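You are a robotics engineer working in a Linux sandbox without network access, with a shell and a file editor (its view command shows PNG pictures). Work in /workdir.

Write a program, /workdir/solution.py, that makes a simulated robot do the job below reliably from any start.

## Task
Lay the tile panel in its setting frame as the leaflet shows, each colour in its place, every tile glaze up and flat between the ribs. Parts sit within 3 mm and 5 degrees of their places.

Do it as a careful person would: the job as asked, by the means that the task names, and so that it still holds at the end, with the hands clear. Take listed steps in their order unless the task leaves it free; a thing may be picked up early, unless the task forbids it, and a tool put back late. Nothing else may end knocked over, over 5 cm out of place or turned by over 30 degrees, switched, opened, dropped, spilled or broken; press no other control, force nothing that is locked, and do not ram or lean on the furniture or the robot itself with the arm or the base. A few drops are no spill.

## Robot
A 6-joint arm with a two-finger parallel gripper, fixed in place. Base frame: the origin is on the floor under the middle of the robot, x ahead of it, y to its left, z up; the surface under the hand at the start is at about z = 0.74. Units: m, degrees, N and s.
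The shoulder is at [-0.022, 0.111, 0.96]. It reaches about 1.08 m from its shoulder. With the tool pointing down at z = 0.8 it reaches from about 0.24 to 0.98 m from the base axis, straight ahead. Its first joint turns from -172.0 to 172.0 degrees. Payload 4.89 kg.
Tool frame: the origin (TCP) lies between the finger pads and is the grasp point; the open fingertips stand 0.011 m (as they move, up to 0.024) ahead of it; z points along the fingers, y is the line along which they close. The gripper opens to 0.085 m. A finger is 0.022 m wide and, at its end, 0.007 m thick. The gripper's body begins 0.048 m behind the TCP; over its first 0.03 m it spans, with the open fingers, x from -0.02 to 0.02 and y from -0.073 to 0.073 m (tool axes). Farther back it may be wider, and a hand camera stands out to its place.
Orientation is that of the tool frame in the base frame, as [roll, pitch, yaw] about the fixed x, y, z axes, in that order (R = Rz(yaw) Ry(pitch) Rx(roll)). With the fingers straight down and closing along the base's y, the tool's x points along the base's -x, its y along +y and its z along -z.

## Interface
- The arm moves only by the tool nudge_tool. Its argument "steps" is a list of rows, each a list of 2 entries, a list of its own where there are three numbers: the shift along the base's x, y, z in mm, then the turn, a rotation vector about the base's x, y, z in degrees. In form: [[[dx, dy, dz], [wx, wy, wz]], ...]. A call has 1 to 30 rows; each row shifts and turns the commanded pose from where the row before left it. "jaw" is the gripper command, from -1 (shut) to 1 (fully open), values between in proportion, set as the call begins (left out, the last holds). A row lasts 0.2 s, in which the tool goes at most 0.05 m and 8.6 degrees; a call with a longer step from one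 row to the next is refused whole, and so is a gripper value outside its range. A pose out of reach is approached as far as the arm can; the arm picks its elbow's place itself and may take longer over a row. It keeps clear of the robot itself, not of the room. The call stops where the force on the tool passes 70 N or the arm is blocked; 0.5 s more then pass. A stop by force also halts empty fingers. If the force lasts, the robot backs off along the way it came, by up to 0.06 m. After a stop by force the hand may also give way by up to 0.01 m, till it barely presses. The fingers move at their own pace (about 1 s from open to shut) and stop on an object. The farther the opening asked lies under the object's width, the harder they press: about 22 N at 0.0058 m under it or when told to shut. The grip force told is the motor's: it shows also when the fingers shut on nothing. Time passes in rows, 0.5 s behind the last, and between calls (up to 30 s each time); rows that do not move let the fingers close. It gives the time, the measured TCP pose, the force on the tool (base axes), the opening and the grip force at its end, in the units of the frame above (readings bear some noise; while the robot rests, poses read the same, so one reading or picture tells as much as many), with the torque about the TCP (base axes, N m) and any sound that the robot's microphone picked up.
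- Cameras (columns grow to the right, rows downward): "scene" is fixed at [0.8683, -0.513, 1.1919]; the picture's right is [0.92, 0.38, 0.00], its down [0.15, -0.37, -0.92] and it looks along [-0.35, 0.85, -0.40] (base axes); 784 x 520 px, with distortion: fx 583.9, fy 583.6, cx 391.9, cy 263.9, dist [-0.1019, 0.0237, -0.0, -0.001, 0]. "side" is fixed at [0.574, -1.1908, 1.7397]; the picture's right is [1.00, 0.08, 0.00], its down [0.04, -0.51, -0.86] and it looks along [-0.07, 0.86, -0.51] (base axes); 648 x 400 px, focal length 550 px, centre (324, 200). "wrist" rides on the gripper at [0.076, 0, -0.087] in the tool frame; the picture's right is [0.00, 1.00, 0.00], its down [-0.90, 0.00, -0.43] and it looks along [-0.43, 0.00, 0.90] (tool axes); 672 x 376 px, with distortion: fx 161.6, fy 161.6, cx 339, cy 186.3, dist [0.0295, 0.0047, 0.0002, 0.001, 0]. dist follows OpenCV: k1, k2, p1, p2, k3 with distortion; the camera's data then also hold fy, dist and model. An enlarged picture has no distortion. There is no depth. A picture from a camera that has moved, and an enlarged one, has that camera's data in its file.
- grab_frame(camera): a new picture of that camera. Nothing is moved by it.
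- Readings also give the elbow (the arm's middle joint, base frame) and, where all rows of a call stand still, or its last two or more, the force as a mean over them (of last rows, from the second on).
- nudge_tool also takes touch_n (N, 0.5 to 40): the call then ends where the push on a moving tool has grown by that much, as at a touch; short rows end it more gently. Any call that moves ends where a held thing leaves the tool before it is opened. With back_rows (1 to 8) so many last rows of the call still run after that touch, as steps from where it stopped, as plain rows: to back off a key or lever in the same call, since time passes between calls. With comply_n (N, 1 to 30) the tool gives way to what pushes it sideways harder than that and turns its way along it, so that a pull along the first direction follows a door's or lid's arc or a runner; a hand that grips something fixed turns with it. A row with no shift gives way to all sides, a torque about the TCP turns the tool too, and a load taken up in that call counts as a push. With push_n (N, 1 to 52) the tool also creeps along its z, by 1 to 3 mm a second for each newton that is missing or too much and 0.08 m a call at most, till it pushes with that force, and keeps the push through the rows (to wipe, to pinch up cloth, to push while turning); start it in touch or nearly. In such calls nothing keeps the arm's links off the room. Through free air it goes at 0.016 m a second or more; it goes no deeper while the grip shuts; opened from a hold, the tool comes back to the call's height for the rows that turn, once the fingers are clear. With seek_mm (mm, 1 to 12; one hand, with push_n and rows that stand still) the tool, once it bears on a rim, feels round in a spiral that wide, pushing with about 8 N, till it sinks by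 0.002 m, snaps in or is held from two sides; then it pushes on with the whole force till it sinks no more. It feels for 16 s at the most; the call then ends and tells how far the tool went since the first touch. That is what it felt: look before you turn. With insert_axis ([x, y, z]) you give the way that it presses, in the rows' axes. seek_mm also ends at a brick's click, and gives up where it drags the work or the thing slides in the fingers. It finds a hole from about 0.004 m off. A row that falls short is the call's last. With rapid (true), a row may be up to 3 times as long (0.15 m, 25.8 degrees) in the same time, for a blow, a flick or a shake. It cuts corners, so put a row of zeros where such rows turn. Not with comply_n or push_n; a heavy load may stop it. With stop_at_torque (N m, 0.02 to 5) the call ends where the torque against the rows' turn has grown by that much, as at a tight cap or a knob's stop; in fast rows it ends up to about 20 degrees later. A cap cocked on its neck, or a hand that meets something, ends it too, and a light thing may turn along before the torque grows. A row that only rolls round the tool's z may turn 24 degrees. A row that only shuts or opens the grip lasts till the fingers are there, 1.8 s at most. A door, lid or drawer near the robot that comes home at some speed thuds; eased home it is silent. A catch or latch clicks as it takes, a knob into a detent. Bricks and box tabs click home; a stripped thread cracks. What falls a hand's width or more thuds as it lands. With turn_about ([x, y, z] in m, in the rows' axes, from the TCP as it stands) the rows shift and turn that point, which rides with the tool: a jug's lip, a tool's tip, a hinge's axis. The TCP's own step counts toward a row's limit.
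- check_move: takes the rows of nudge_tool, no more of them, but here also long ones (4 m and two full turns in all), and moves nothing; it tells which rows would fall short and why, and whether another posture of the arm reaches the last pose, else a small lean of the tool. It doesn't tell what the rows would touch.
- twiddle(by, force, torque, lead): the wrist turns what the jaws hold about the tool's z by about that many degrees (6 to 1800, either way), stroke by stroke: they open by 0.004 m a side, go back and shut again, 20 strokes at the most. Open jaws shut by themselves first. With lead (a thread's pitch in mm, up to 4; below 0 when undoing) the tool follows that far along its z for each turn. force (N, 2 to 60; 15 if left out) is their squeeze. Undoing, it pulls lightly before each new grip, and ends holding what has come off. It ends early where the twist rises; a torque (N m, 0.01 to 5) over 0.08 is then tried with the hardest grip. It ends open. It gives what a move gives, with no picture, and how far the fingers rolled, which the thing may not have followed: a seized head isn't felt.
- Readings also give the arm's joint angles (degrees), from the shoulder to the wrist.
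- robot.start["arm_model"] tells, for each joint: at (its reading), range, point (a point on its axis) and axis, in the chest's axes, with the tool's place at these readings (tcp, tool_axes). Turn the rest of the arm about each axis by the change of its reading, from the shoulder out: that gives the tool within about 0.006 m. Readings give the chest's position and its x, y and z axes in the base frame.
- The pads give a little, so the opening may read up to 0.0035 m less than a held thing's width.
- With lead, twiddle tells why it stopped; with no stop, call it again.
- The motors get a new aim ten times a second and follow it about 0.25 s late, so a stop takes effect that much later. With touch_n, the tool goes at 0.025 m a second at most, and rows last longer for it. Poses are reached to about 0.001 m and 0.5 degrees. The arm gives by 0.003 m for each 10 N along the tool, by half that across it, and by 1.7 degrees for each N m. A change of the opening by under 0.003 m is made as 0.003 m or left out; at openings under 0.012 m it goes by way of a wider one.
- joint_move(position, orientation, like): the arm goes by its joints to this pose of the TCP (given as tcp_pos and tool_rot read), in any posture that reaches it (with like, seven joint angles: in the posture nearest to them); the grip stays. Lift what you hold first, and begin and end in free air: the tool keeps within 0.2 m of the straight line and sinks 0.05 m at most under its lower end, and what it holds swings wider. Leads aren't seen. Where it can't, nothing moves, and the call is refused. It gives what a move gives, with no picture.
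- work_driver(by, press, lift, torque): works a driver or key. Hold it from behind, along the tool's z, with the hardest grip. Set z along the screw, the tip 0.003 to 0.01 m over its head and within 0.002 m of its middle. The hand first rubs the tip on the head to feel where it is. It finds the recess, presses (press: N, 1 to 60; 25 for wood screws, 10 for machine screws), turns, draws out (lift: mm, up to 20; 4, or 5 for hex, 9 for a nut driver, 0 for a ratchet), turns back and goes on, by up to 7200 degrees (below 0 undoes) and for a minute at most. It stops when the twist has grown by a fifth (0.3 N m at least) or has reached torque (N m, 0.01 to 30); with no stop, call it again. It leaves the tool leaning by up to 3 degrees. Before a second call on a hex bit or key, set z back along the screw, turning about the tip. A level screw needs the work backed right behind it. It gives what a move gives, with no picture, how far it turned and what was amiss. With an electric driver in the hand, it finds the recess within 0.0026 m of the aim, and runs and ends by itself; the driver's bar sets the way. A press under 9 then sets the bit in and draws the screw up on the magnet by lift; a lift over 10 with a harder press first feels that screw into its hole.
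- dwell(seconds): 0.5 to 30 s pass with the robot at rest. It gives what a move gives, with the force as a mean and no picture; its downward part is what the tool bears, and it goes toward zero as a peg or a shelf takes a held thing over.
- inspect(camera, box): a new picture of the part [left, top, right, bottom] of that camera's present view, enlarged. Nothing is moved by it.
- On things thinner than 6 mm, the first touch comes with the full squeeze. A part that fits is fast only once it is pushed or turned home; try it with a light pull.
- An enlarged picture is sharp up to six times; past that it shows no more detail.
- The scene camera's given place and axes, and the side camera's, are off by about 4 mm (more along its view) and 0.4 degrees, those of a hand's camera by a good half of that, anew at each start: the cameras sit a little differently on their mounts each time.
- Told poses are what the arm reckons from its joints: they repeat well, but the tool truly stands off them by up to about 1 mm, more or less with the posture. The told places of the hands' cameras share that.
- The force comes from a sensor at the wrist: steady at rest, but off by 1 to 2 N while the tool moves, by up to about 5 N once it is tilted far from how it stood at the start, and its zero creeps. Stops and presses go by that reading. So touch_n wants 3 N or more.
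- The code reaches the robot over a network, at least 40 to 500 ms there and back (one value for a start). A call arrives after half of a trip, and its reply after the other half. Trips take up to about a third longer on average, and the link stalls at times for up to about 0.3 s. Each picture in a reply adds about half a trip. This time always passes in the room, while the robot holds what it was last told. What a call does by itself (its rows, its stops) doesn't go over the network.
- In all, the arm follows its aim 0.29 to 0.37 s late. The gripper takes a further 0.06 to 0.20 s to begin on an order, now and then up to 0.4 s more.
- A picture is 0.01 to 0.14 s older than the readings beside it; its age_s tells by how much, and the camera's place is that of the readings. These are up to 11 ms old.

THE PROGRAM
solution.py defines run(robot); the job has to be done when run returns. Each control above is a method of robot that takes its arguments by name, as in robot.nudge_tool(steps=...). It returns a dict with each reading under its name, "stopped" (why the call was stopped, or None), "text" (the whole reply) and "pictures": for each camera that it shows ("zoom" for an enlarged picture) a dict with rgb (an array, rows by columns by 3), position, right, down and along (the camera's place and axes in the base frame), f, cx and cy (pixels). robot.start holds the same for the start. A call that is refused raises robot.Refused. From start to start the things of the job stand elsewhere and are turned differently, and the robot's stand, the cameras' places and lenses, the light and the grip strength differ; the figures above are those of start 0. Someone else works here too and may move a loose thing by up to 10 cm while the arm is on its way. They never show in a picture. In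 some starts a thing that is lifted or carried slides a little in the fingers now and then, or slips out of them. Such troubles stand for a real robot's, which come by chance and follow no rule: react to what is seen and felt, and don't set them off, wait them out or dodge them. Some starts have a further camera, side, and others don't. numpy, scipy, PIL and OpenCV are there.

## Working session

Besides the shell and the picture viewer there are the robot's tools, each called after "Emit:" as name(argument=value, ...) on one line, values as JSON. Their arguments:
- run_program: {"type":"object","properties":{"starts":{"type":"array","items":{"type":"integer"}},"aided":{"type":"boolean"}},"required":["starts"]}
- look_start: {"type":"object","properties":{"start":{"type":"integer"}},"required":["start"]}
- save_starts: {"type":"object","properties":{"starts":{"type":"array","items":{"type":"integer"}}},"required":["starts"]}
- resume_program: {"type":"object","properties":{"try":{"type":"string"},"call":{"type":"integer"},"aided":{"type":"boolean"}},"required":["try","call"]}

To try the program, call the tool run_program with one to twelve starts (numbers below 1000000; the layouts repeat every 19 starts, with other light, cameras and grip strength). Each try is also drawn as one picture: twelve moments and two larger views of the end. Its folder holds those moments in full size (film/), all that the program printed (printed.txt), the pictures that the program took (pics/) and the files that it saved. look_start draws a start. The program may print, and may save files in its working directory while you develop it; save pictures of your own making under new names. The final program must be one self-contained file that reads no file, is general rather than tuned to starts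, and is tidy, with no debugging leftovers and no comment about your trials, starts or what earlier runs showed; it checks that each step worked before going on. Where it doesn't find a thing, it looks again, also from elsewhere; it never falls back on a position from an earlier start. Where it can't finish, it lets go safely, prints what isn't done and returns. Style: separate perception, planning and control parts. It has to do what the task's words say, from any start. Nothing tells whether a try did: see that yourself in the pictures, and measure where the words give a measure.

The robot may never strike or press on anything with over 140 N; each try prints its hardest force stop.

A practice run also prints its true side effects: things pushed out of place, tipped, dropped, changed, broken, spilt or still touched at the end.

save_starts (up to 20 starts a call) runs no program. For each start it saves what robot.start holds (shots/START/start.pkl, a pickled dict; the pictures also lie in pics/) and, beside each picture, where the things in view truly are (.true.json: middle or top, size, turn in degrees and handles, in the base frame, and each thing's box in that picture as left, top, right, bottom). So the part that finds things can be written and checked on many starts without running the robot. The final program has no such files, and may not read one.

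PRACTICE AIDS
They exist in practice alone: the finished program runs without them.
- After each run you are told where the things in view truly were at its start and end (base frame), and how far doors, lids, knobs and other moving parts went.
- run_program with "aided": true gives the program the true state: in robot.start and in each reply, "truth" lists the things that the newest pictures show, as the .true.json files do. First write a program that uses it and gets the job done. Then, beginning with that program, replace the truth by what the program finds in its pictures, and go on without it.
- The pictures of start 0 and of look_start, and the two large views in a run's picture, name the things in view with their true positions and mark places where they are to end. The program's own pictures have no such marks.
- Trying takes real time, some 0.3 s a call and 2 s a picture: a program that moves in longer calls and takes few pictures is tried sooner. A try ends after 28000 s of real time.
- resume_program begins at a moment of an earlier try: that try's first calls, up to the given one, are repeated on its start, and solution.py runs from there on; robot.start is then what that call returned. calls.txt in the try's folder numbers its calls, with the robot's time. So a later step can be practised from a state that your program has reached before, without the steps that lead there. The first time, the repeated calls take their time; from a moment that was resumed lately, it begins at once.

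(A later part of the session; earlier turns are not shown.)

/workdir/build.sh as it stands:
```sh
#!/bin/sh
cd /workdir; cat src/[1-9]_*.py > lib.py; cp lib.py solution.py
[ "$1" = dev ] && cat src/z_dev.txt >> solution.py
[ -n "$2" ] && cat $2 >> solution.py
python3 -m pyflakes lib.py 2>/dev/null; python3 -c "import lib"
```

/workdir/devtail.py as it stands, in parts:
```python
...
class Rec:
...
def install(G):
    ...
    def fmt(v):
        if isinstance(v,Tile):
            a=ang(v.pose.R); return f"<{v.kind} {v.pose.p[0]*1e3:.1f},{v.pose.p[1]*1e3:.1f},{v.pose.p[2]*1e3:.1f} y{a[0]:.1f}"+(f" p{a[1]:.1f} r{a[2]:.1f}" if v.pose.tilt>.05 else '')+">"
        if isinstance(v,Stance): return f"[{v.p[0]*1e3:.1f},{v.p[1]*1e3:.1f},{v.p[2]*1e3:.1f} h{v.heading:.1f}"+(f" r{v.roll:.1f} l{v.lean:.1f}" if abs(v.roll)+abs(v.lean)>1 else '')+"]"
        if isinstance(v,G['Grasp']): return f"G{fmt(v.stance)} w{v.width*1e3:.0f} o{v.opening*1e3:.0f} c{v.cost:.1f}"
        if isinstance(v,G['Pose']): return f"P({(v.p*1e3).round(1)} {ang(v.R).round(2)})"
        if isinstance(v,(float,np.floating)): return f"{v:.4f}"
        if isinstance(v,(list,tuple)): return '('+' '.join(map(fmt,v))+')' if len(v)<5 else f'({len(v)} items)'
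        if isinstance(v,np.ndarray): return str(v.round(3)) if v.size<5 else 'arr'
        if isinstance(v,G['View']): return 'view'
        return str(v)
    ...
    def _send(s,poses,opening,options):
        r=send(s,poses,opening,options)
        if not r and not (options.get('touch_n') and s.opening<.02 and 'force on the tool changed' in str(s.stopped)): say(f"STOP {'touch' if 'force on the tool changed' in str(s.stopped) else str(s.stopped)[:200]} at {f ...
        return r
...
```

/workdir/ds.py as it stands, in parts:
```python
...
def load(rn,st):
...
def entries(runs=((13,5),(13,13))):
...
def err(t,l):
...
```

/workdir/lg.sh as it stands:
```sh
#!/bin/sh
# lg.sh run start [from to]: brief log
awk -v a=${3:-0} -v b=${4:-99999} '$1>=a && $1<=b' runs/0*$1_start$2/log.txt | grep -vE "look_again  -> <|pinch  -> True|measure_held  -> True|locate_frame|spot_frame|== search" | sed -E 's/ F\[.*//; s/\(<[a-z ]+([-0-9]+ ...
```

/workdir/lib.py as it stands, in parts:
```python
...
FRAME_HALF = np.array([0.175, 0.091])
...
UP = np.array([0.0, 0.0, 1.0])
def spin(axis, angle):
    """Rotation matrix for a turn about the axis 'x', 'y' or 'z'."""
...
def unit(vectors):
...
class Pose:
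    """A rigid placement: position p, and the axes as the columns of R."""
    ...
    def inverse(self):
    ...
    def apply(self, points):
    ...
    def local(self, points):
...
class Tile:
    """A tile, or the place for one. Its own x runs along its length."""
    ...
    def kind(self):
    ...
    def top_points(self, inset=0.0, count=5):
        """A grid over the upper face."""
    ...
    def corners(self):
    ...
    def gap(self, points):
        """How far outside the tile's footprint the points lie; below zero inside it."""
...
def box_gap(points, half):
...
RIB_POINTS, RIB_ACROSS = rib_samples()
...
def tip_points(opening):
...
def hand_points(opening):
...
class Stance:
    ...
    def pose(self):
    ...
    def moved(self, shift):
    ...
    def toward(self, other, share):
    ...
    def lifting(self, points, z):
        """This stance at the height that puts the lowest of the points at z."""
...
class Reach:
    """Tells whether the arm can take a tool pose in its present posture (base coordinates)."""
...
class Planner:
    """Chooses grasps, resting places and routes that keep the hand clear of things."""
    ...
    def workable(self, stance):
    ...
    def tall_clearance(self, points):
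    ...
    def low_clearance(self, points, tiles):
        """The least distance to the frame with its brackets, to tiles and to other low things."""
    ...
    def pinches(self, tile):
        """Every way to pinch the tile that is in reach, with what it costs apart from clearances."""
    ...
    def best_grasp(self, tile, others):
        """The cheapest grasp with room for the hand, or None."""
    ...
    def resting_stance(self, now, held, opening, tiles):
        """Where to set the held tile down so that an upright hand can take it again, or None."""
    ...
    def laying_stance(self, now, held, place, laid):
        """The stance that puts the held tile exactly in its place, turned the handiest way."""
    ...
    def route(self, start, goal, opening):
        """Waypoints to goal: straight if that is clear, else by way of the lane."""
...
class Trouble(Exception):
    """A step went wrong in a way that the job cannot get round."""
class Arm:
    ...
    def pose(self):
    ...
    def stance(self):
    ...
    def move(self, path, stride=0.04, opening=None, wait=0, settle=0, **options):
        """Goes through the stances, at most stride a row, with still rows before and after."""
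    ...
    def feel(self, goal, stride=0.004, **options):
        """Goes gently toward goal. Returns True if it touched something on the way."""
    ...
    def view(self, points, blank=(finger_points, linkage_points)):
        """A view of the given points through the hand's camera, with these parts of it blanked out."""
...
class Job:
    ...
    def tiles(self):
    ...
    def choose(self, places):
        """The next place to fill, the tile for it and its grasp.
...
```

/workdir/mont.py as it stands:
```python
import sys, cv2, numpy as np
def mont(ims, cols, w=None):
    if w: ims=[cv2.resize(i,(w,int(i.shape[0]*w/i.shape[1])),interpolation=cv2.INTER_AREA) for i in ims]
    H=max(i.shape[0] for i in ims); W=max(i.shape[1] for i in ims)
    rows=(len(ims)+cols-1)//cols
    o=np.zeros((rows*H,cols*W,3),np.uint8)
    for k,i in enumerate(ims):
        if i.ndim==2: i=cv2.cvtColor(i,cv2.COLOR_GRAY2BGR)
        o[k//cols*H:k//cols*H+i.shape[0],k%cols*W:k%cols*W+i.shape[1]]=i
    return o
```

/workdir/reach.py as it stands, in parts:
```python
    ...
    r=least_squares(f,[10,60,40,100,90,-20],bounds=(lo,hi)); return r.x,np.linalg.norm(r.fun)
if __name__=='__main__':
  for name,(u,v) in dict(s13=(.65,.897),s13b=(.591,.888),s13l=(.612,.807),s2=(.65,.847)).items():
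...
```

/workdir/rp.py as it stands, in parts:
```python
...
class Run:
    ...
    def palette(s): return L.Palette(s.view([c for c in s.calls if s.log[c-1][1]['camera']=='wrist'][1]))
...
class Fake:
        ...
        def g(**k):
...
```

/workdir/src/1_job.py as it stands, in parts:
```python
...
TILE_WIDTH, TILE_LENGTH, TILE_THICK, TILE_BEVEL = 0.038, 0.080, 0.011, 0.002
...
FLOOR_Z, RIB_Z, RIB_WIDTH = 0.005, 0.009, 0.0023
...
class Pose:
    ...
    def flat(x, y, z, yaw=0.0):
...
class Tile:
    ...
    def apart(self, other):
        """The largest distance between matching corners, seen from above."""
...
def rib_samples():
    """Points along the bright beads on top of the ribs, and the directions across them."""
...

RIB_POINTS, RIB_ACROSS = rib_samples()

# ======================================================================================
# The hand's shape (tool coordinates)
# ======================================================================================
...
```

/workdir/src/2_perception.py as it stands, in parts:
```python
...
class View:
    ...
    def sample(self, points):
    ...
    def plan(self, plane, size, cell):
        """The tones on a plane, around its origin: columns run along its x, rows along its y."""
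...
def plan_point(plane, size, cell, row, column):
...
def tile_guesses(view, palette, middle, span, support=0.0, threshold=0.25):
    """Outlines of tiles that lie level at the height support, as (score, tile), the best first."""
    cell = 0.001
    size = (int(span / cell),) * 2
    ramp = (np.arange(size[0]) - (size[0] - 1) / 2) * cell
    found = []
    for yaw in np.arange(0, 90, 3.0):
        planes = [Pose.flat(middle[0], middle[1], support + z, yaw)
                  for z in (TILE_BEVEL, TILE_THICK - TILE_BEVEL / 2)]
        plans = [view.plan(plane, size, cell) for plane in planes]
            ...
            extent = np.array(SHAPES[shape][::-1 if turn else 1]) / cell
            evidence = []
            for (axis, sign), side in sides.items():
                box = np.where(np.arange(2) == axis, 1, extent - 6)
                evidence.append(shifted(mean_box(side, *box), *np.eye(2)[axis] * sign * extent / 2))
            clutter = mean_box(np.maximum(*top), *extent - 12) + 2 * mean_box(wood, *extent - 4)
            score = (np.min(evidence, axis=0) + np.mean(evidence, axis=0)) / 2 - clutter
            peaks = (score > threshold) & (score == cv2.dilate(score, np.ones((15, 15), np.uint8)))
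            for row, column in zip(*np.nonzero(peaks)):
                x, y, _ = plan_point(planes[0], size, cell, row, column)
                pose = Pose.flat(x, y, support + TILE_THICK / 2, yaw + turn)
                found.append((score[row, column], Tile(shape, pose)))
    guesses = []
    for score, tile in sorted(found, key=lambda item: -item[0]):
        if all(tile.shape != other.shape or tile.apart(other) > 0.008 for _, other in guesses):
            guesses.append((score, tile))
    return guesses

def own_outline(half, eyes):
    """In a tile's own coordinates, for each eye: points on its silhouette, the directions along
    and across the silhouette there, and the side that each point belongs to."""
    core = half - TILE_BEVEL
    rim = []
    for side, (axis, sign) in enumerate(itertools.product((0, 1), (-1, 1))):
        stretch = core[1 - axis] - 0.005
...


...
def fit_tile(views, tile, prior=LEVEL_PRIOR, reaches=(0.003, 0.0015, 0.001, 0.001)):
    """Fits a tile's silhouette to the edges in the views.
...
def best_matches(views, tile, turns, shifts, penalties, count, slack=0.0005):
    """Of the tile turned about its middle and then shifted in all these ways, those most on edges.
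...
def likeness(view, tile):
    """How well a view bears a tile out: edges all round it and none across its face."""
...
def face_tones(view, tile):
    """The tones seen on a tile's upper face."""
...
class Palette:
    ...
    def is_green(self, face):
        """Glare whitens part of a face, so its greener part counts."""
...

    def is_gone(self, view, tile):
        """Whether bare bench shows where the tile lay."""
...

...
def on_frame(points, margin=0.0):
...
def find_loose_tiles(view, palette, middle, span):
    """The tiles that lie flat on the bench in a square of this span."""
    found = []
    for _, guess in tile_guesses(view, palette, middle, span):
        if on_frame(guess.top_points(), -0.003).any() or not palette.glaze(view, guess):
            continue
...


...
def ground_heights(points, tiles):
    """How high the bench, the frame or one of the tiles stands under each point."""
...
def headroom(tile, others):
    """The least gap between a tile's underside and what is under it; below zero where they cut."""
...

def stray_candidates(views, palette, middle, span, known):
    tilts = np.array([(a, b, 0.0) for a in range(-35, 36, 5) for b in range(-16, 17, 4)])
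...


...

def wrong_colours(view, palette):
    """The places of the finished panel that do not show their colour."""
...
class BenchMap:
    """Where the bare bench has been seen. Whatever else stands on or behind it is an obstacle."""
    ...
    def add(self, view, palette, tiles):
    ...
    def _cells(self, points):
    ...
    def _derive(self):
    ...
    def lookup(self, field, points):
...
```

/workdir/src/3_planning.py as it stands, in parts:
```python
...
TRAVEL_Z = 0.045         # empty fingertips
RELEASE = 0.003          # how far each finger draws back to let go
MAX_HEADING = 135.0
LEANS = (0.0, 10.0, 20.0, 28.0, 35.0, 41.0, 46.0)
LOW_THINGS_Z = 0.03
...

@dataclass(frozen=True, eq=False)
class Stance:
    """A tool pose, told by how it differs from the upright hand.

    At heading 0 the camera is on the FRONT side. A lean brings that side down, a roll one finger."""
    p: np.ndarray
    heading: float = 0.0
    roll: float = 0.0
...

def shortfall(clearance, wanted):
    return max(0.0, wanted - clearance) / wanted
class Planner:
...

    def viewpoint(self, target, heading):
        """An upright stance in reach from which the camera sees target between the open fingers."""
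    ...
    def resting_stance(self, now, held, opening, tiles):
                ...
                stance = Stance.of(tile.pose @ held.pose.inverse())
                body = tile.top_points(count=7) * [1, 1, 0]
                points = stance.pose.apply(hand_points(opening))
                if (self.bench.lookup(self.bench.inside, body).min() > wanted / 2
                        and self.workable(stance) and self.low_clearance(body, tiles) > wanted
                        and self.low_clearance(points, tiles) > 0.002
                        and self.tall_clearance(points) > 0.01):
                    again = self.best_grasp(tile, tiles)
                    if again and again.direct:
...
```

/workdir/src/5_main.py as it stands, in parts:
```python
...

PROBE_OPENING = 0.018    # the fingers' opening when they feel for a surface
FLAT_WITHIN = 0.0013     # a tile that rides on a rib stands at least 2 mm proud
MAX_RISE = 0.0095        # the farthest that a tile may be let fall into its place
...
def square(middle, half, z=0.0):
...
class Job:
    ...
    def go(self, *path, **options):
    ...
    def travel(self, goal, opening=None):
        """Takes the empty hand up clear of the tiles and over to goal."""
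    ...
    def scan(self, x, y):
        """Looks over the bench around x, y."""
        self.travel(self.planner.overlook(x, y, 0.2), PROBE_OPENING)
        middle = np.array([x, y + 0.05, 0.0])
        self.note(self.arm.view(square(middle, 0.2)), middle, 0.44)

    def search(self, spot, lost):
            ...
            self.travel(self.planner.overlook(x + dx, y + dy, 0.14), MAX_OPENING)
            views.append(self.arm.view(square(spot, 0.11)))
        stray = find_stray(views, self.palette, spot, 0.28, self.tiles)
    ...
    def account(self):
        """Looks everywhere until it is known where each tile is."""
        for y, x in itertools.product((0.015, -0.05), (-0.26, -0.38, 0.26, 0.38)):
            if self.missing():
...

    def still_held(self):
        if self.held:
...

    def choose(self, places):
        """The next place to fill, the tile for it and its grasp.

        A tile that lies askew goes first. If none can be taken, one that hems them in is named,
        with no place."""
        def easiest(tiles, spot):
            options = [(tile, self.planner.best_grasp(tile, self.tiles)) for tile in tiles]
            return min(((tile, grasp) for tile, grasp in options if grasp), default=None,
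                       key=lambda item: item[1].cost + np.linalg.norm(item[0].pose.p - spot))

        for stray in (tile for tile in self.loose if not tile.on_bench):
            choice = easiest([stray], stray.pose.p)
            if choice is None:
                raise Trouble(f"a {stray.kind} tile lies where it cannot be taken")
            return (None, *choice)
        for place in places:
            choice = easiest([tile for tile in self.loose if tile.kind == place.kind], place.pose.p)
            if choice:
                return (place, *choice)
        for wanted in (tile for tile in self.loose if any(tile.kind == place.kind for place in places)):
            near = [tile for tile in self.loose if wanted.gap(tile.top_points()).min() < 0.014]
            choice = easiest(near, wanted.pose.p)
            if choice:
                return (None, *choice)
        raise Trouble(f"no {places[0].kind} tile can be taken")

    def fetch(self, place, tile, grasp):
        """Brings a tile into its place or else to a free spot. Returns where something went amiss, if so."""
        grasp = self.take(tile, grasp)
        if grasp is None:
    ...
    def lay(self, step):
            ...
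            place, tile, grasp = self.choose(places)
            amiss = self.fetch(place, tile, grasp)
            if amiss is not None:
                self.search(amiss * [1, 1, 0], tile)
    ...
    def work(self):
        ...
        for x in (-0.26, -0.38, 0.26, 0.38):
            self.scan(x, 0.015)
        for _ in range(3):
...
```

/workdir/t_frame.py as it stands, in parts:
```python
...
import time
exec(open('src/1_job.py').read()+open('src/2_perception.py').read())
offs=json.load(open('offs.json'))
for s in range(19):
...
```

```bash
cd /workdir && cat > t16.py <<'E'
from ds import *
E=list(entries()); F=pickle.load(open('v/fits.pkl','rb'))
rim=np.array([(x,y*(L.FRAME_HALF[1]-.004),L.RIB_Z) for x in np.linspace(-.17,.17,60) for y in (-1,1)]+[(x*(L.FRAME_HALF[0]-.004),y,L.RIB_Z) for y in np.linspace(-.085,.085,30) for x in (-1,1)])
G=[];B=[]
for e,out in zip(E,F):
    r=e['r']; vs=[r.view(c) for c in e['cs']]
    for o in out:
        t=L.Tile(o[0],L.Pose(o[1],o[2]))
        if not(abs(o[5])<.0025 and np.isfinite(o[3]).all() and np.mean(o[3])+np.mean(o[4])>1.8 and L.on_frame(t.pose.p)): continue
        f=[];g=[]
        for v in vs:
            face=L.face_tones(v,t)[:,0]
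            if len(face)<10: continue
            near=L.RIB_POINTS[np.argsort(np.abs(t.gap(L.RIB_POINTS)-.01))[:20]]
            f.append(np.median(face)-np.nanmedian(v.sample(rim)[:,0])); g.append(np.median(face)-np.nanpercentile(v.sample(near)[:,0],70))
        er=err(t,e['label']); row=(round(float(np.mean(f)),2),round(float(np.mean(g)),2),e['label'][0][:5] if e['label'] else '',e['id'][2])
        if er<4: G.append(row)
        elif e['label'] is None or np.linalg.norm(t.pose.p-e['label'][1])>.02: B.append(row)
for k in (0,1):
    print('true',sorted(G,key=lambda x:x[k])[:6]); print('false',len(B),sorted(B,key=lambda x:-x[k])[:8],np.percentile([b[k] for b in B],[5,50,90]))
print([g for g in G if g[2].startswith('grey')])
E
python3 t16.py
```

```text
true [(0.2, -0.25, 'green', 373), (0.24, -0.26, 'green', 183), (0.25, -0.25, 'green', 183), (0.27, -0.16, 'green', 315), (0.27, -0.13, 'green', 205), (0.3, -0.16, 'green', 280)]
false 100 [(0.13, -0.73, 'green', 764), (0.1, -0.7, 'green', 302), (0.09, -0.76, 'grey ', 77), (0.07, -0.75, 'grey ', 77), (0.04, -0.57, 'green', 302), (0.04, -0.57, 'green', 302), (0.04, -0.81, 'green', 467), (0.03, -0.8, 'green', 317)] [-0.362 -0.11   0.01 ]
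true [(0.38, -0.36, 'green', 255), (0.37, -0.36, 'green', 255), (0.33, -0.29, 'green', 632), (0.33, -0.29, 'green', 632), (0.24, -0.26, 'green', 183), (0.41, -0.26, 'green', 399)]
false 100 [(-0.05, -0.54, 'green', 597), (0.04, -0.57, 'green', 302), (0.04, -0.57, 'green', 302), (-0.18, -0.61, 'green', 315), (0.01, -0.66, 'green', 205), (-0.09, -0.68, 'grey ', 503), (-0.06, -0.68, 'green', 205), (-0.06, -0.69, 'green', 205)] [-0.87  -0.79  -0.709]
[(0.51, -0.09, 'grey ', 77), (0.51, -0.1, 'grey ', 77), (0.37, -0.14, 'grey ', 503), (0.47, -0.06, 'grey ', 536)]
```

```bash
cd /workdir && python3 - <<'E'
s=open('src/2_perception.py').read()
s=s.replace('''    """Outlines of tiles that lie level at the height support, as (score, tile), the best first."""''','''    """Yields outlines of tiles that lie level at the height support, the best first."""''')
a=s.index("            for row, column in zip(*np.nonzero(peaks)):"); b=s.index('def own_outline(')
s=s[:a]+'''            found += [(score[peak], shape, yaw + turn, planes[0], peak) for peak in zip(*np.nonzero(peaks))]
    guesses = []
    for _, shape, yaw, plane, peak in sorted(found, key=lambda item: -item[0]):
        x, y, _ = plan_point(plane, size, cell, *peak)
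        tile = Tile(shape, Pose.flat(x, y, support + TILE_THICK / 2, yaw))
        if all(tile.shape != other.shape or tile.apart(other) > 0.008 for other in guesses):
            guesses.append(tile)
            yield tile


'''+s[b:]
s=s.replace("for _, guess in tile_guesses(view, palette, middle, span):","for guess in tile_guesses(view, palette, middle, span):")
a=s.index('def stray_candidates('); b=s.index('def wrong_colours(')
s=s[:a]+'''def stray_guesses(views, palette, middle, span):
    """Rough poses of whatever looks like a tile, at any height and tilt, the best first."""
    tilts = np.array([(a, b, 0.0) for a in range(-35, 36, 5) for b in range(-16, 17, 4)])
    matches = []
    for view, support in itertools.product(views, (0.002, 0.009, 0.016)):
        guesses = (guess for guess in tile_guesses(view, palette, middle, span, support, 0.1)
                   if not palette.is_floor([view], guess))
        for guess in itertools.islice(guesses, 30):
            turns = Rotation.from_rotvec(tilts @ guess.pose.R.T, degrees=True).as_matrix()
            sight = guess.pose.p - view.pose.p
            rises = np.outer(np.linspace(-0.004, 0.004, 5), sight / sight[2])
            matches += best_matches(views, guess, turns, rises, 0.002 * np.abs(tilts).sum(axis=1)[:, None], 2, 0.001)
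    return [tile for _, tile in sorted(matches, key=lambda match: -match[0])]


def find_stray(views, palette, middle, span, known):
    """A tile besides the known ones, on the bench, the frame or other tiles, perhaps askew; or None."""
    resting = (guess for guess in stray_guesses(views, palette, middle, span)
               if abs(headroom(guess, known)) < 0.004)
    found = []
    for guess in itertools.islice(resting, 40):
        tile, sides = fit_tile(views, guess, (0.002,) * 3 + (0.05,) * 3, (0.002, 0.0012, 0.001))
        if np.all(sides > 0.5) and abs(headroom(tile, known)) < 0.0025 and not palette.is_floor(views, tile):
            found.append((sides.mean() + np.mean([likeness(view, tile) for view in views]), tile))
    score, tile = max(found, key=lambda item: item[0], default=(0.0, None))
    P[:] = [score]
    return tile if score > 1.75 else None


P = []


'''+s[b:]
s=s.replace('''    def is_gone(self''','''    def is_floor(self, views, tile):
        """Whether what looks like a tile on the frame is as dark as its rim, and so an empty place."""
        over = []
        for view in views:
            face, rim = face_tones(view, tile), view.sample(RIM_POINTS)[:, 0]
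            if len(face) and np.isfinite(rim).any() and not self.is_green(face):
                over.append(np.median(face[:, 0]) - np.nanpercentile(rim, 40))
        return bool(over) and on_frame(tile.pose.p) and np.median(over) < 0.22

    def is_gone(self''')
open('src/2_perception.py','w').write(s)
s=open('src/1_job.py').read()
s=s.replace("RIB_POINTS, RIB_ACROSS = rib_samples()\n","""RIB_POINTS, RIB_ACROSS = rib_samples()
RIM_POINTS = np.array([(*(FRAME_HALF - 0.003) * np.roll((side, along), axis), RIB_Z)
                       for axis in (0, 1) for side in (-1, 1) for along in np.linspace(-1, 1, 40)])
""")
open('src/1_job.py','w').write(s)
E
./build.sh dev; cat > t13.py <<'E'
from ds import *
import time,sys
from multiprocessing import Pool
cv2.setNumThreads(1)
E=list(entries(eval(sys.argv[1]))) if len(sys.argv)>1 else list(entries())
def f(i):
    e=E[i]; r=e['r']; pal=r.palette(); vs=[r.view(c) for c in e['cs']]; t0=time.time()
    t=L.find_stray(vs,pal,e['mid'],.28,e['known']); t1=time.time()-t0
    return f"{e['id'][1]}/{e['id'][2]} {t1:.0f}s {L.P[0]:.2f} "+(('ok-none' if e['label'] is None else 'MISSED') if t is None else f"{err(t,e['label']):.1f}" if err(t,e['label'])<4 else f"WRONG {t.shape} {(t.pose.p*1e3).round()} y{t.pose.yaw:.0f} t{t.pose.tilt:.0f}")
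with Pool(2) as p: print(' | '.join(p.map(f,range(len(E)),1)))
E
time python3 t13.py
```

```text
5/77 6s 2.03 2.5 | 5/90 7s 2.12 2.0 | 5/116 7s 2.14 1.9 | 5/160 6s 2.04 0.6 | 5/173 6s 2.14 0.5 | 5/187 7s 2.12 0.9 | 5/255 6s 2.17 0.7 | 5/280 8s 2.24 1.3 | 5/302 7s 2.13 1.4 | 5/315 8s 2.19 0.5 | 5/330 6s 2.15 0.3 | 5/446 5s 2.14 0.8 | 5/478 8s 2.15 0.4 | 5/503 9s 2.09 0.7 | 5/525 8s 1.26 ok-none | 5/536 9s 2.02 1.5 | 13/83 7s 2.20 1.0 | 13/109 7s 2.21 1.4 | 13/183 6s 2.14 1.4 | 13/205 7s 2.05 1.3 | 13/232 8s 2.16 1.4 | 13/257 7s 2.30 1.2 | 13/279 7s 1.68 ok-none | 13/285 7s 2.22 WRONG long [150. -39.  14.] y69 t1 | 13/291 8s 2.29 1.2 | 13/304 8s 2.19 1.2 | 13/317 6s 2.19 1.2 | 13/343 10s 2.28 0.7 | 13/358 7s 2.16 0.7 | 13/373 7s 2.30 1.1 | 13/399 8s 2.24 0.8 | 13/424 7s 2.32 0.5 | 13/467 8s 2.34 0.5 | 13/480 8s 2.20 0.8 | 13/511 7s 2.20 0.9 | 13/536 7s 2.14 0.9 | 13/560 6s 2.21 0.9 | 13/575 7s 2.24 1.1 | 13/597 8s 1.77 WRONG long [16. -2. 13.] y84 t14 | 13/632 7s 2.13 0.7 | 13/658 8s 2.14 1.6 | 13/694 7s 2.21 1.2 | 13/727 7s 2.15 1.1 | 13/764 7s 2.10 3.1
real	2m43.761s
user	5m19.780s
sys	0m0.248s
```

```bash
cd /workdir && python3 - <<'E'
s=open('src/2_perception.py').read()
s=s.replace("    P[:] = [score]\n    return tile if score > 1.75 else None\n\n\nP = []\n","    return tile if score > 1.85 else None\n")
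open('src/2_perception.py','w').write(s)
s=open('t13.py').read().replace(" {L.P[0]:.2f}","")
open('t13.py','w').write(s)
s=open('src/5_main.py').read().replace("self.arm.view(square(spot, 0.11))","self.arm.view(square(spot, 0.125))")
open('src/5_main.py','w').write(s)
from rp import *
r=Run(13,5)
for c in (526,527,528,529,570,571,572,573):
    n,k,rep=r.log[c-1]; print(c,len(k['steps']),{a:b for a,b in k.items() if a!='steps'},rep['tcp_pos'],rep['wrist_force'],rep['stopped'])
E
sed -i "s/s\/stopped in row.\*measured one\/SLIP\//s\/stopped in row.*left the tool.*measured one\/SLIP\//" lg.sh; tail -3 runs/013_start5/log.txt | cut -c1-200
```

```text
526 15 {'jaw': 1.0} [0.4498, 0.3421, 0.8068] [0.5, -0.1, -0.6] None
527 8 {'touch_n': 4.0} [0.4501, 0.3424, 0.7769] [0.3, 0.2, -1.0] None
528 5 {'jaw': 0.6941176470588235} [0.4497, 0.342, 0.7812] [0.4, -0.1, -1.1] stopped in row 2: the held thing left the tool; the commanded pose is now the measured one
529 5 {'jaw': 1.0} [0.4496, 0.3421, 0.7813] [0.2, -0.1, -1.0] None
570 8 {'jaw': 0.12941176470588234} [0.3905, 0.4524, 0.8181] [-0.5, -0.4, -0.2] None
571 8 {'touch_n': 4.0} [0.3906, 0.4526, 0.7873] [-0.2, -0.3, -0.4] None
572 5 {'jaw': -0.2941176470588236} [0.387, 0.4558, 0.7891] [-6.2, 4.2, 1.1] stopped in row 4: the held thing left the tool; the commanded pose is now the measured one
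573 5 {'jaw': 0.12941176470588234} [0.387, 0.4553, 0.7888] [-0.8, -0.9, -1.5] None
 574 pinch  -> False at [-145.3,-5.6,69.2 h1.4 r-4.3 l8.3] w48.3 f0 held None
 574 == search ([-0.146  0.003  0.   ] <grey long -146.2,2.7,13.5 y91.2 p1.8 r-4.2>)
 580 find_stray  -> < long -104.7,42.6,11.2 y90.1 p0.3 r4.1> 
```

```bash
cd /workdir
./build.sh dev x_drop.txt; ls shots/3 shots/3/pics | head -20; python3 -c "
import json;d=json.load(open('shots/3/pics/000_scene.true.json'));print(type(d), (d if isinstance(d,list) else list(d.items()))[0])"
```

```text
shots/3:
pics
start.pkl

shots/3/pics:
000_scene.json
000_scene.png
000_scene.true.json
000_side.json
000_side.png
000_side.true.json
000_wrist.json
000_wrist.png
000_wrist.true.json
<class 'dict'> ('time_s', 0.0)
```

```bash
cd /workdir && python3 -c "
import json;d=json.load(open('shots/3/pics/000_scene.true.json'));print({k:(v[0] if isinstance(v,list) else v) for k,v in d.items()})" | cut -c1-600
cat > sim.py <<'E'
"""offline planning simulation over all layouts, with drops"""
from rp import *
import json,sys,time
from scipy.optimize import linprog
offs=json.load(open('offs.json'))
r=Run(12,0); pal=r.palette(); bench=L.BenchMap(); wr=[c for c in r.calls if r.log[c-1][1]['camera']=='wrist']
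bench.add(r.view(wr[1]),pal,[])
for c,x in ((22,-.26),(24,-.38),(26,.26),(28,.38)):
    v=r.view(c); bench.add(v,pal,L.find_loose_tiles(v,pal,np.array([x,.065,0]),.44))
U=np.array([1,-1,0])/2**.5; V=np.array([1,1,0])/2**.5
def setup(st):
    start=pickle.load(open(f'shots/{st}/start.pkl','rb')); o=offs[str(st)]
    work=L.Pose(r.work.p+o[0]*U+o[1]*V,r.work.R); tiles=[]
    for cam in ('scene','side','wrist'):
        try: d=json.load(open(f'shots/{st}/pics/000_{cam}.true.json'))
        except FileNotFoundError: continue
        for t in [v for v in d.values() if isinstance(v,list)][0]:
            if 'tile' not in t['name']: continue
            p=work.local(np.array(t['centre'])); col,sh,_=t['name'].split()
            if all(np.linalg.norm(p[:2]-k.pose.p[:2])>.01 for k in tiles): tiles.append(L.Tile(sh,L.Pose.flat(*p[:2],.0055,t['yaw']-work.yaw),(col,)))
    j=L.Job.__new__(L.Job); j.loose=tiles; j.laid=[]; j.bench=bench
    for sh,col,x,y in (('square','white',-.265,.145),('square','grey',-.395,.145),('long','green',.226,.055)):
        need=sum(p.kind==f'{col} {sh}' for p in L.PLACES)
        if sum(t.kind==f'{col} {sh}' for t in tiles)<need: tiles.append(L.Tile(sh,L.Pose.flat(x,y,.0055,90),(col,)))
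    j.planner=L.Planner(L.Reach(start),work,bench); return j
def rest(t,others):
    yaw=t.pose.yaw; p=t.pose.p; near=[o for o in others if np.linalg.norm(o.pose.p[:2]-p[:2])<.1]
    flat=L.replace(t,pose=L.Pose.flat(p[0],p[1],0,yaw)); pts=flat.top_points(.0015,36); loc=flat.pose.local(pts)[:,:2]
    h=L.ground_heights(pts,near); c=np.abs(pts[:,:2])-L.FRAME_HALF-L.BRACKET_THICK+L.BRACKET_ARM/2
    h=np.maximum(h,.008*(L.box_gap(c,.015)<0)*~L.on_frame(pts))
    s=linprog([1,0,0],A_ub=-np.c_[np.ones(len(h)),loc],b_ub=-h,bounds=[(None,None)]*3).x
    n=L.unit(np.array([-s[1],-s[2],1])); R=L.Rotation.from_rotvec(np.cross([0,0,1],n)/max(1e-9,np.linalg.norm(n[:2]))*np.arccos(n[2])).as_matrix()
    return L.replace(t,pose=L.Pose(np.array([p[0],p[1],s[0]+.0055/n[2]]),flat.pose.R@R))
def held_of(tile,g):
    pose=g.stance.pose.inverse()@tile.pose; return L.replace(tile,pose=L.Pose(pose.p*[1,0,1],pose.R))
def simulate(st,drops=0,verbose=False):
    j=setup(st); rng=np.random.default_rng(st); log=[]; bad=[]; n=0; carries=0
    for step in L.STEPS:
        for _ in range(50):
            places=[p for p in step if p not in j.laid]
            if not places: break
            try: place,tile,g=j.choose(places)
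            except L.Trouble as e: return log+[str(e)],bad,n
            j.loose.remove(tile); held=held_of(tile,g); carries+=1
            if place and g.direct:
                goal=j.planner.laying_stance(g.stance,held,place,j.laid)
                if not j.planner.workable(goal): log.append(f'UNREACHABLE place {place.pose.p}')
            else:
                goal=j.planner.resting_stance(g.stance,held,g.width+.006,j.tiles)
                if goal is None: return log+[f'no room {tile.kind} {tile.pose.p}'],bad,n
                log.append(f"{tile.kind[:2]+tile.kind[3]+tile.shape[0]}({tile.pose.p[0]*1e3:.0f},{tile.pose.p[1]*1e3:.0f})h{g.stance.heading:.0f}l{g.stance.lean:.0f}w{g.width*1e3:.0f}c{g.cost:.1f}>({goal.p[0]*1e3:.0f},{goal.p[1]*1e3:.0f})"+('' if place else 'B'))
            a,b=(s.lifting(held.corners,L.CARRY_Z) for s in (g.stance,goal)); path=[a]+j.planner.route(a,b,g.width)
            lens=np.array([max(np.linalg.norm(p.p-q.p)/.03,np.abs(p.angles-q.angles).sum()/8) for p,q in zip(path,path[1:])])
            for _ in range(drops):
                k=rng.choice(len(lens),p=lens/lens.sum()); s=path[k].toward(path[k+1],min(1,rng.uniform(0,1.1))).moved(np.r_[rng.normal(0,.001,2),0])
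                t=rest(L.replace(held,pose=s.pose@held.pose),j.tiles); n+=1
                if j.planner.best_grasp(t,j.tiles+[t]) is None: bad.append((t,list(j.tiles),place))
            if place and g.direct: j.laid.append(place)
            else:
                pose=goal.pose@held.pose; j.loose.append(L.replace(held,pose=L.Pose.flat(*pose.p[:2],.0055,pose.yaw)))
    return log+[f'{carries} carries'],bad,n
if __name__=='__main__':
    for st in range(19):
        t=time.time(); log,_,_=simulate(st); print(st,f'{time.time()-t:.0f}s',' '.join(log))
E
python3 sim.py
```

```text
{'time_s': 0.0, 'things': {'name': 'green long tile', 'centre': [0.449, 0.551, 0.754], 'size': [0.08, 0.038, 0.011], 'yaw': 45.0, 'tilt': 0, 'foot_top_z': [0.749, 0.76], 'box': [358, 213, 397, 228]}}
0 4s 19 carries
1 5s gres(330,144)h-0l10w38c3.5>(330,119) grys(395,144)h-0l20w38c4.0>(390,87) 21 carries
2 7s gres(330,145)h-0l20w38c4.0>(315,87) grys(395,145)h-0l28w38c4.4>(360,54) no white square tile can be taken
3 5s 19 carries
4 5s gres(328,144)h-0l10w38c3.5>(330,119) grys(414,138)h6l20w38c4.0>(405,72) 21 carries
5 4s 19 carries
6 5s gres(329,145)h-0l10w38c3.5>(330,119) grys(413,163)h-37l20w38c4.1>(405,72) 21 carries
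7 4s 19 carries
8 4s grys(395,145)h-0l10w38c3.5>(390,119) 20 carries
9 4s grys(395,144)h-0l10w38c3.5>(390,119) 20 carries
10 5s grys(411,145)h-44l20w38c4.1>(390,87) 20 carries
11 4s 19 carries
12 7s whts(265,145)h-0l35w38c5.0>(270,104) gres(330,145)h-0l20w38c4.0>(315,87) grys(395,145)h-0l28w38c4.4>(360,54) 22 carries
13 10s whtl(358,54)h-0l10w38c3.7>(300,-54) whts(265,144)h-0l35w38c4.9>(240,77) gres(338,135)h-14l28w38c4.4>(315,41) grys(395,144)h-0l46w38c5.4>(390,-28) 23 carries
14 5s grys(395,145)h-0l10w38c3.5>(375,119) 20 carries
15 5s grys(395,145)h-0l10w38c3.5>(375,119) 20 carries
16 4s 19 carries
17 5s gres(329,145)h-0l10w38c3.5>(330,119) grys(394,144)h-0l20w38c4.0>(375,87) 21 carries
18 5s grys(395,145)h-0l10w38c3.5>(375,119) 20 carries
```

```bash
cd /workdir && cat > t17.py <<'E'
from sim import *
j=setup(2); t=[t for t in j.loose if t.kind=='white square' and t.pose.p[0]>0][0]; print(t.pose.p,t.pose.yaw)
P=j.planner; rows={}
for g in P.pinches(t):
    pts=g.stance.pose.apply(L.hand_points(.0424)); low,tall=P.low_clearance(pts,[]),P.tall_clearance(pts)
    k=(round(g.stance.heading),round(g.stance.lean)); v=(round(min(low,tall+.004)*1e3,1),round(low*1e3,1),round(tall*1e3,1),round(pts[:,2].min()*1e3,1))
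    rows[k]=max(rows.get(k,v),v)
print(rows)
im=np.zeros(bench.bare.shape+(3,),np.uint8); im[bench.inside>0]=(80,140,200); im[bench.low<0]=(0,200,0); im[bench.tall<0]=(0,0,200)
for t in j.loose: cv2.polylines(im,[bench._cells(t.corners[[0,2,6,4]]).astype(np.int32)],True,(255,255,255))
cv2.imwrite('v/a.png',cv2.resize(im[::-1][40:320,100:700],None,fx=2,fy=2,interpolation=0))
E
python3 t17.py
```

```text
[0.264 0.162 0.005] 61.956039778654976
{(-28, 10): (np.float32(-12.2), np.float64(15.8), np.float32(-16.2), np.float64(8.0)), (-28, 20): (np.float32(-15.5), np.float64(7.6), np.float32(-19.5), np.float64(3.0)), (-28, 28): (np.float32(-11.9), np.float64(4.1), np.float32(-15.9), np.float64(3.0)), (-28, 35): (np.float32(-12.8), np.float64(0.6), np.float32(-16.8), np.float64(3.0)), (-28, 41): (np.float32(-13.4), np.float64(2.3), np.float32(-17.4), np.float64(2.9)), (-28, 46): (np.float32(-15.5), np.float64(2.5), np.float32(-19.5), np.float64(2.9))}
```

View /workdir/v/a.png

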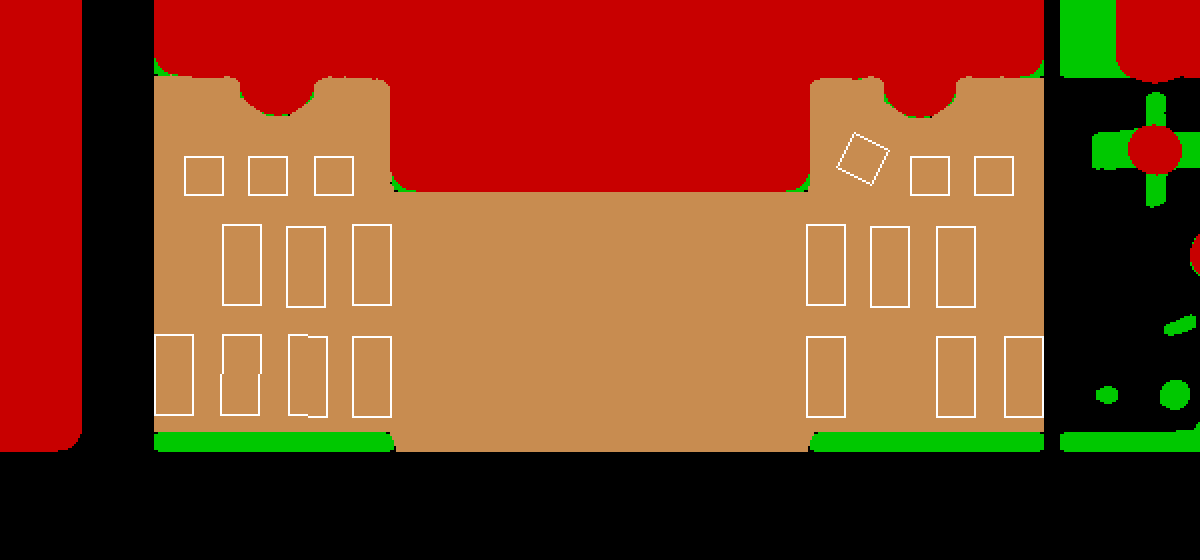

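```bash
cd /workdir && cat > t18.py <<'E'
from sim import *
from multiprocessing import Pool
cv2.setNumThreads(1)
def pk(t): return (t.shape,t.pose.p,t.pose.R,t.votes)
def f(st):
    log,bad,n=simulate(st,20); return st,n,[(pk(t),[pk(o) for o in os],pl and pk(pl)) for t,os,pl in bad]
with Pool(2) as p: res=p.map(f,[0,13,6,1],1)
pickle.dump(res,open('v/bad.pkl','wb'))
ims=[]
for st,n,bad in res:
    print(st,n,len(bad))
    for t,os,pl in bad:
        t=L.Tile(t[0],L.Pose(t[1],t[2])); im=np.full((200,200,3),(80,140,200),np.uint8)
        px=lambda P:((P[:,:2]-t.pose.p[:2])*[1000,-1000]+100).astype(np.int32)
        cv2.fillConvexPoly(im,px(np.array([(-1,-1),(1,-1),(1,1),(-1,1)])*L.FRAME_HALF),(150,150,150))
        for q in L.PLACES: cv2.fillConvexPoly(im,px(q.corners[[0,2,6,4]]),(40,40,40))
        for o in os: cv2.fillConvexPoly(im,px(L.Tile(o[0],L.Pose(o[1],o[2])).corners[[0,2,6,4]]),(255,255,255))
        if pl: cv2.polylines(im,[px(L.Tile(pl[0],L.Pose(pl[1],pl[2])).corners[[0,2,6,4]])],True,(0,255,0))
        cv2.polylines(im,[px(t.corners[[1,3,7,5]])],True,(0,0,255),2)
        cv2.putText(im,f"{st} {t.pose.p[0]*1e3:.0f},{t.pose.p[1]*1e3:.0f} z{t.pose.p[2]*1e3:.0f} t{t.pose.tilt:.0f}",(2,14),0,.45,(255,0,0),1); ims.append(im)
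cv2.imwrite('v/a.png',mont(ims[::max(1,len(ims)//35+1)],7))
E
time python3 t18.py
```

```text
0 380 12
13 460 12
6 420 11
1 420 8
real	2m1.012s
user	3m45.825s
sys	0m0.545s
```

View /workdir/v/a.png

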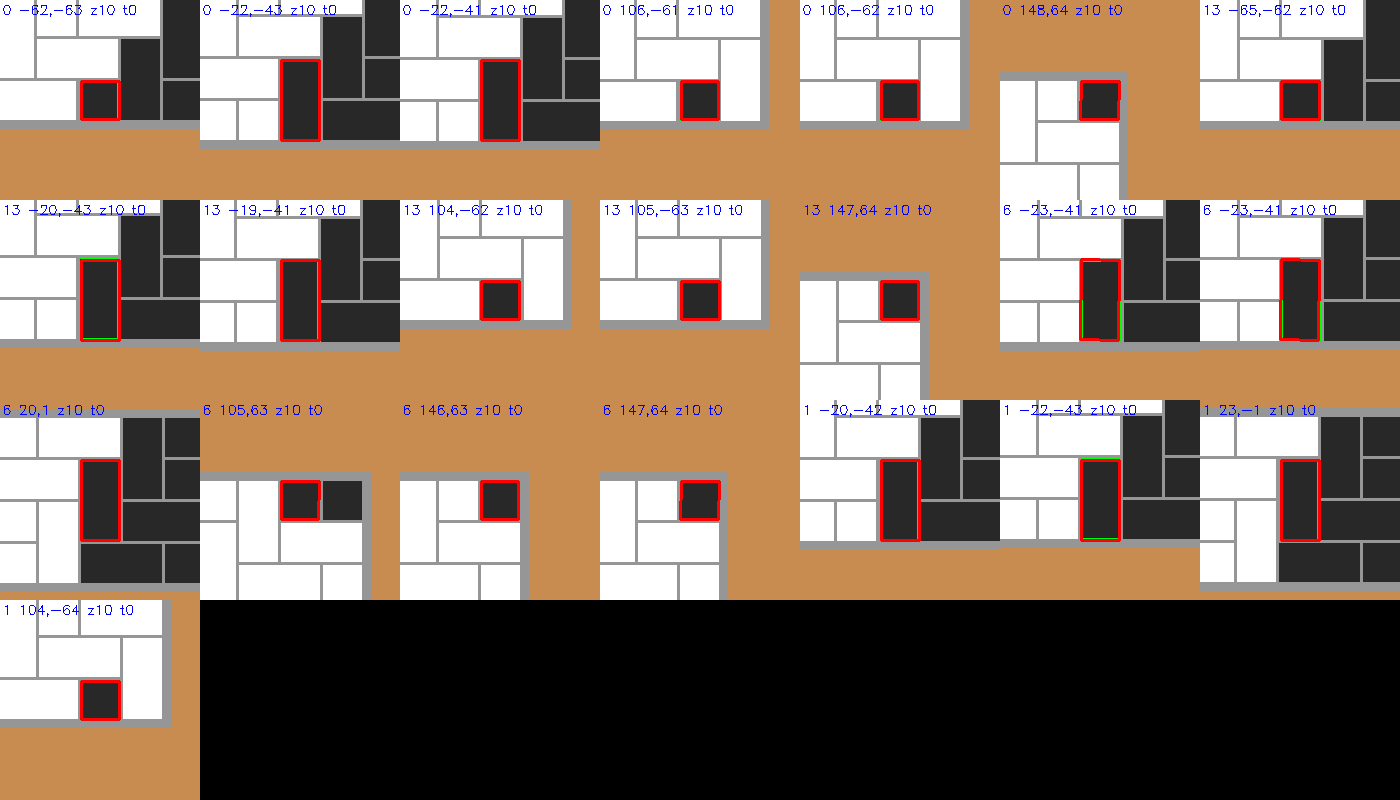

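```bash
cd /workdir && cat > t19.py <<'E'
from sim import *
from multiprocessing import Pool
cv2.setNumThreads(1)
# fill the finger bumps
g=bench.grid; bench.bare|=(np.abs(g[...,0])>.25)&(np.abs(g[...,0])<.42)&(g[...,1]>0)&(g[...,1]<.235); bench._derive()
def moved(st,n=60):
    j=setup(st); rng=np.random.default_rng(st); out=[]
    while len(out)<n:
        t=j.loose[rng.integers(19)]; d=rng.uniform(.02,.1); a=rng.uniform(0,7)
        m=L.replace(t,pose=L.Pose.flat(t.pose.p[0]+d*np.cos(a),t.pose.p[1]+d*np.sin(a),.0055,t.pose.yaw+rng.uniform(-35,35)))
        others=[o for o in j.loose if o is not t]; body=m.top_points(count=9)*[1,1,0]
        if j.planner.low_clearance(body,others)<.003 or bench.lookup(bench.inside,body).min()<0: continue
        out.append((m,others))
    return j,out
def f(st):
    j,out=moved(st); res=[]
    for m,others in out:
        g=j.planner.best_grasp(m,others) or j.planner.best_grasp(m,[])
        if not g: res.append((m.shape[0],round(m.pose.p[0]*1e3),round(m.pose.p[1]*1e3),round(m.pose.yaw%m.symmetry)))
    return st,res
if __name__=='__main__':
    with Pool(2) as p:
        for st,res in p.map(f,[0,1,2,6,9,13],1): print(st,len(res),res)
E
time python3 t19.py
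```

```text
0 0 []
1 2 [('s', -247, 202, 23), ('s', 272, 205, 79)]
2 7 [('s', 241, 145, 7), ('s', 376, 186, 13), ('s', 396, 208, 6), ('s', 391, 179, 14), ('s', 254, 189, 81), ('s', 232, 161, 88), ('s', 309, 194, 35)]
6 2 [('s', -237, 196, 75), ('s', -263, 213, 8)]
9 2 [('s', 273, 211, 62), ('s', -237, 169, 74)]
13 8 [('s', 414, 188, 61), ('s', 370, 201, 15), ('s', -256, 214, 79), ('s', 387, 165, 28), ('s', 405, 176, 3), ('s', -238, 160, 66), ('s', 270, 205, 80), ('s', 259, 166, 62)]
real	0m26.900s
user	0m49.184s
sys	0m0.438s
```

```bash
cd /workdir && python3 - <<'E'
s=open('src/3_planning.py').read()
s=s.replace('''    def viewpoint(self''','''    def fits_on_bench(self, tile, others, room):
        body = tile.top_points(count=7) * [1, 1, 0]
        return (self.bench.lookup(self.bench.inside, body).min() > room / 2
                and self.low_clearance(body, others) > room)

    def best_drag(self, tile, tiles):
        """How fingertips pressed on a tile's face can slide it to where it can be taken, or None."""
        def has_room(stance):
            points = stance.pose.apply(hand_points(PROBE_OPENING))
            return self.workable(stance) and self.tall_clearance(points) > 0.004

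        others = [other for other in tiles if other is not tile]
        hands = []
        for lean, heading in itertools.product(LEANS, (0, -20, 20, -45, 45, -70, 70, -90, 90)):
            hand = Stance(np.zeros(3), heading, lean=lean)
            tips = hand.pose.apply(tip_points(PROBE_OPENING))
            touching = tips[tips[:, 2] < tips[:, 2].min() + 0.0005].mean(axis=0)
            hands.append(hand.moved(tile.pose.apply(tile.half * UP) - touching))
        hands = [hand for hand in hands if has_room(hand)]
        for distance, turn in itertools.product((0.03, 0.06, 0.09), sorted(range(-160, 181, 20), key=abs)):
            shift = spin("z", turn) @ [0.0, -distance, 0.0]
            hand = next((hand for hand in hands if has_room(hand.moved(shift))), None)
            way = [replace(tile, pose=Pose.flat(*share * shift) @ tile.pose) for share in (0.15, 0.4, 0.7, 1)]
            if (hand and all(self.fits_on_bench(one, others, -0.001) for one in way)
                    and self.fits_on_bench(way[-1], others, 0.006) and self.best_grasp(way[-1], others)):
                return Drag(hand, shift)
        return None

    def viewpoint(self''')
s=s.replace('''                body = tile.top_points(count=7) * [1, 1, 0]
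                points = stance.pose.apply(hand_points(opening))
                if (self.bench.lookup(self.bench.inside, body).min() > wanted / 2
                        and self.workable(stance) and self.low_clearance(body, tiles) > wanted
                        and self.low_clearance(points, tiles) > 0.002
                        and self.tall_clearance(points) > 0.01):
''','''                points = stance.pose.apply(hand_points(opening))
                if (self.workable(stance) and self.fits_on_bench(tile, tiles, wanted)
                        and self.low_clearance(points, tiles) > 0.002 and self.tall_clearance(points) > 0.01):
''')
s=s.replace('''def shortfall(''','''@dataclass(frozen=True, eq=False)
class Drag:
    stance: Stance    # the fingertips just touch the tile's face
    shift: np.ndarray


def shortfall(''')
s=s.replace("RELEASE = 0.003          # how far each finger draws back to let go\n","RELEASE = 0.003          # how far each finger draws back to let go\nPROBE_OPENING = 0.018    # the fingers' opening when they feel for a surface or press on it\n")
open('src/3_planning.py','w').write(s)

s=open('src/5_main.py').read()
s=s.replace("PROBE_OPENING = 0.018    # the fingers' opening when they feel for a surface\n","")
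s=s.replace('''    def still_held(self):''','''    def drag(self, tile, plan):
        """Slides a tile along the bench under the fingertips. Returns where to look for it."""
        arm = self.arm
        self.loose.remove(tile)
        self.travel(plan.stance.moved(0.03 * UP), PROBE_OPENING)
        self.go(plan.stance.moved(0.014 * UP), settle=2)
        if arm.feel(plan.stance.moved(-0.004 * UP), 0.002) and abs(arm.pose.p[2] - plan.stance.p[2]) < 0.003:
            pressed = arm.stance.moved(-0.002 * UP)
            arm.move([pressed, pressed, pressed.moved(plan.shift)], 0.005)
        self.go(arm.stance.moved(0.03 * UP), stride=0.01)
        return tile.pose.p + plan.shift

    def still_held(self):''')
a=s.index('    def choose('); b=s.index('    def fetch(')
s=s[:a]+'''    def choose(self, places):
        """The next place to fill, the tile for it and its grasp.

        With no place: a tile that must first be moved because it lies askew, hems in one that is
        needed or, with a drag for a grasp, is itself needed and cannot be pinched."""
        def easiest(tiles, spot):
            options = [(tile, self.planner.best_grasp(tile, self.tiles)) for tile in tiles]
            return min(((tile, grasp) for tile, grasp in options if grasp), default=None,
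                       key=lambda item: item[1].cost + np.linalg.norm(item[0].pose.p - spot))

        for stray in (tile for tile in self.loose if not tile.on_bench):
            choice = easiest([stray], stray.pose.p)
            if choice is None:
                raise Trouble(f"a {stray.kind} tile lies where it cannot be taken")
            return (None, *choice)
        for place in places:
            choice = easiest([tile for tile in self.loose if tile.kind == place.kind], place.pose.p)
            if choice:
                return (place, *choice)
        needed = [tile for tile in self.loose if any(tile.kind == place.kind for place in places)]
        for room, tile in itertools.product((0.014, 0.05, 0.09), needed):
            near = [other for other in self.loose if tile.gap(other.top_points()).min() < room]
            drag = self.planner.best_drag(tile, self.tiles) if room > 0.014 else None
            choice = (tile, drag) if drag else easiest(near, tile.pose.p)
            if choice:
                return (None, *choice)
        raise Trouble(f"no {places[0].kind} tile can be taken")

'''+s[b:]
s=s.replace("            amiss = self.fetch(place, tile, grasp)\n","            amiss = self.drag(tile, grasp) if isinstance(grasp, Drag) else self.fetch(place, tile, grasp)\n")
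s=s.replace("        middle = np.array([x, y + 0.05, 0.0])\n","        middle = np.array([x, y + 0.01, 0.0])\n")
s=s.replace("itertools.product((0.015, -0.05), (-0.26","itertools.product((0.045, -0.02), (-0.26").replace("self.scan(x, 0.015)","self.scan(x, 0.045)")
open('src/5_main.py','w').write(s)
s=open('devtail.py').read()
s=s.replace("        if isinstance(v,G['Pose'])","        if isinstance(v,G['Drag']): return f\"D{fmt(v.stance)} by {(v.shift*1e3).round()}\"\n        if isinstance(v,G['Pose'])")
open('devtail.py','w').write(s)
s=open('sim.py').read()
s=s.replace("            j.loose.remove(tile); held","            if isinstance(g,L.Drag):\n                j.loose.remove(tile); j.loose.append(L.replace(tile,pose=L.Pose.flat(*g.shift)@tile.pose)); log.append(f'DRAG h{g.stance.heading} l{g.stance.lean} {(g.shift*1e3).round()}'); continue\n            j.loose.remove(tile); held")
open('sim.py','w').write(s)
s=open('t19.py').read()
s=s.replace("        if not g: res.append((m.shape[0],","        if not g: res.append((m.shape[0],bool(j.planner.best_drag(m,others)),bool(j.planner.best_drag(m,[])),")
open('t19.py','w').write(s)
E
./build.sh dev; python3 -c "
from sim import *
print(simulate(2)[0])"; python3 t19.py
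```

```text
['gres(330,145)h-0l20w38c4.0>(315,87)', 'grys(395,145)h-0l28w38c4.4>(360,54)', 'DRAG h20 l28.0 [  0. -30.   0.]', 'whts(264,132)h-28l46w38c7.2>(255,87)', '22 carries']
0 0 []
1 2 [('s', True, True, -247, 202, 23), ('s', True, True, 272, 205, 79)]
2 7 [('s', True, True, 241, 145, 7), ('s', True, True, 376, 186, 13), ('s', True, True, 396, 208, 6), ('s', True, True, 391, 179, 14), ('s', True, True, 254, 189, 81), ('s', False, False, 232, 161, 88), ('s', True, True, 309, 194, 35)]
6 2 [('s', True, True, -237, 196, 75), ('s', True, True, -263, 213, 8)]
9 2 [('s', True, True, 273, 211, 62), ('s', True, True, -237, 169, 74)]
13 8 [('s', False, False, 414, 188, 61), ('s', False, False, 370, 201, 15), ('s', True, True, -256, 214, 79), ('s', True, True, 387, 165, 28), ('s', False, False, 405, 176, 3), ('s', True, True, -238, 160, 66), ('s', False, False, 270, 205, 80), ('s', True, True, 259, 166, 62)]
```

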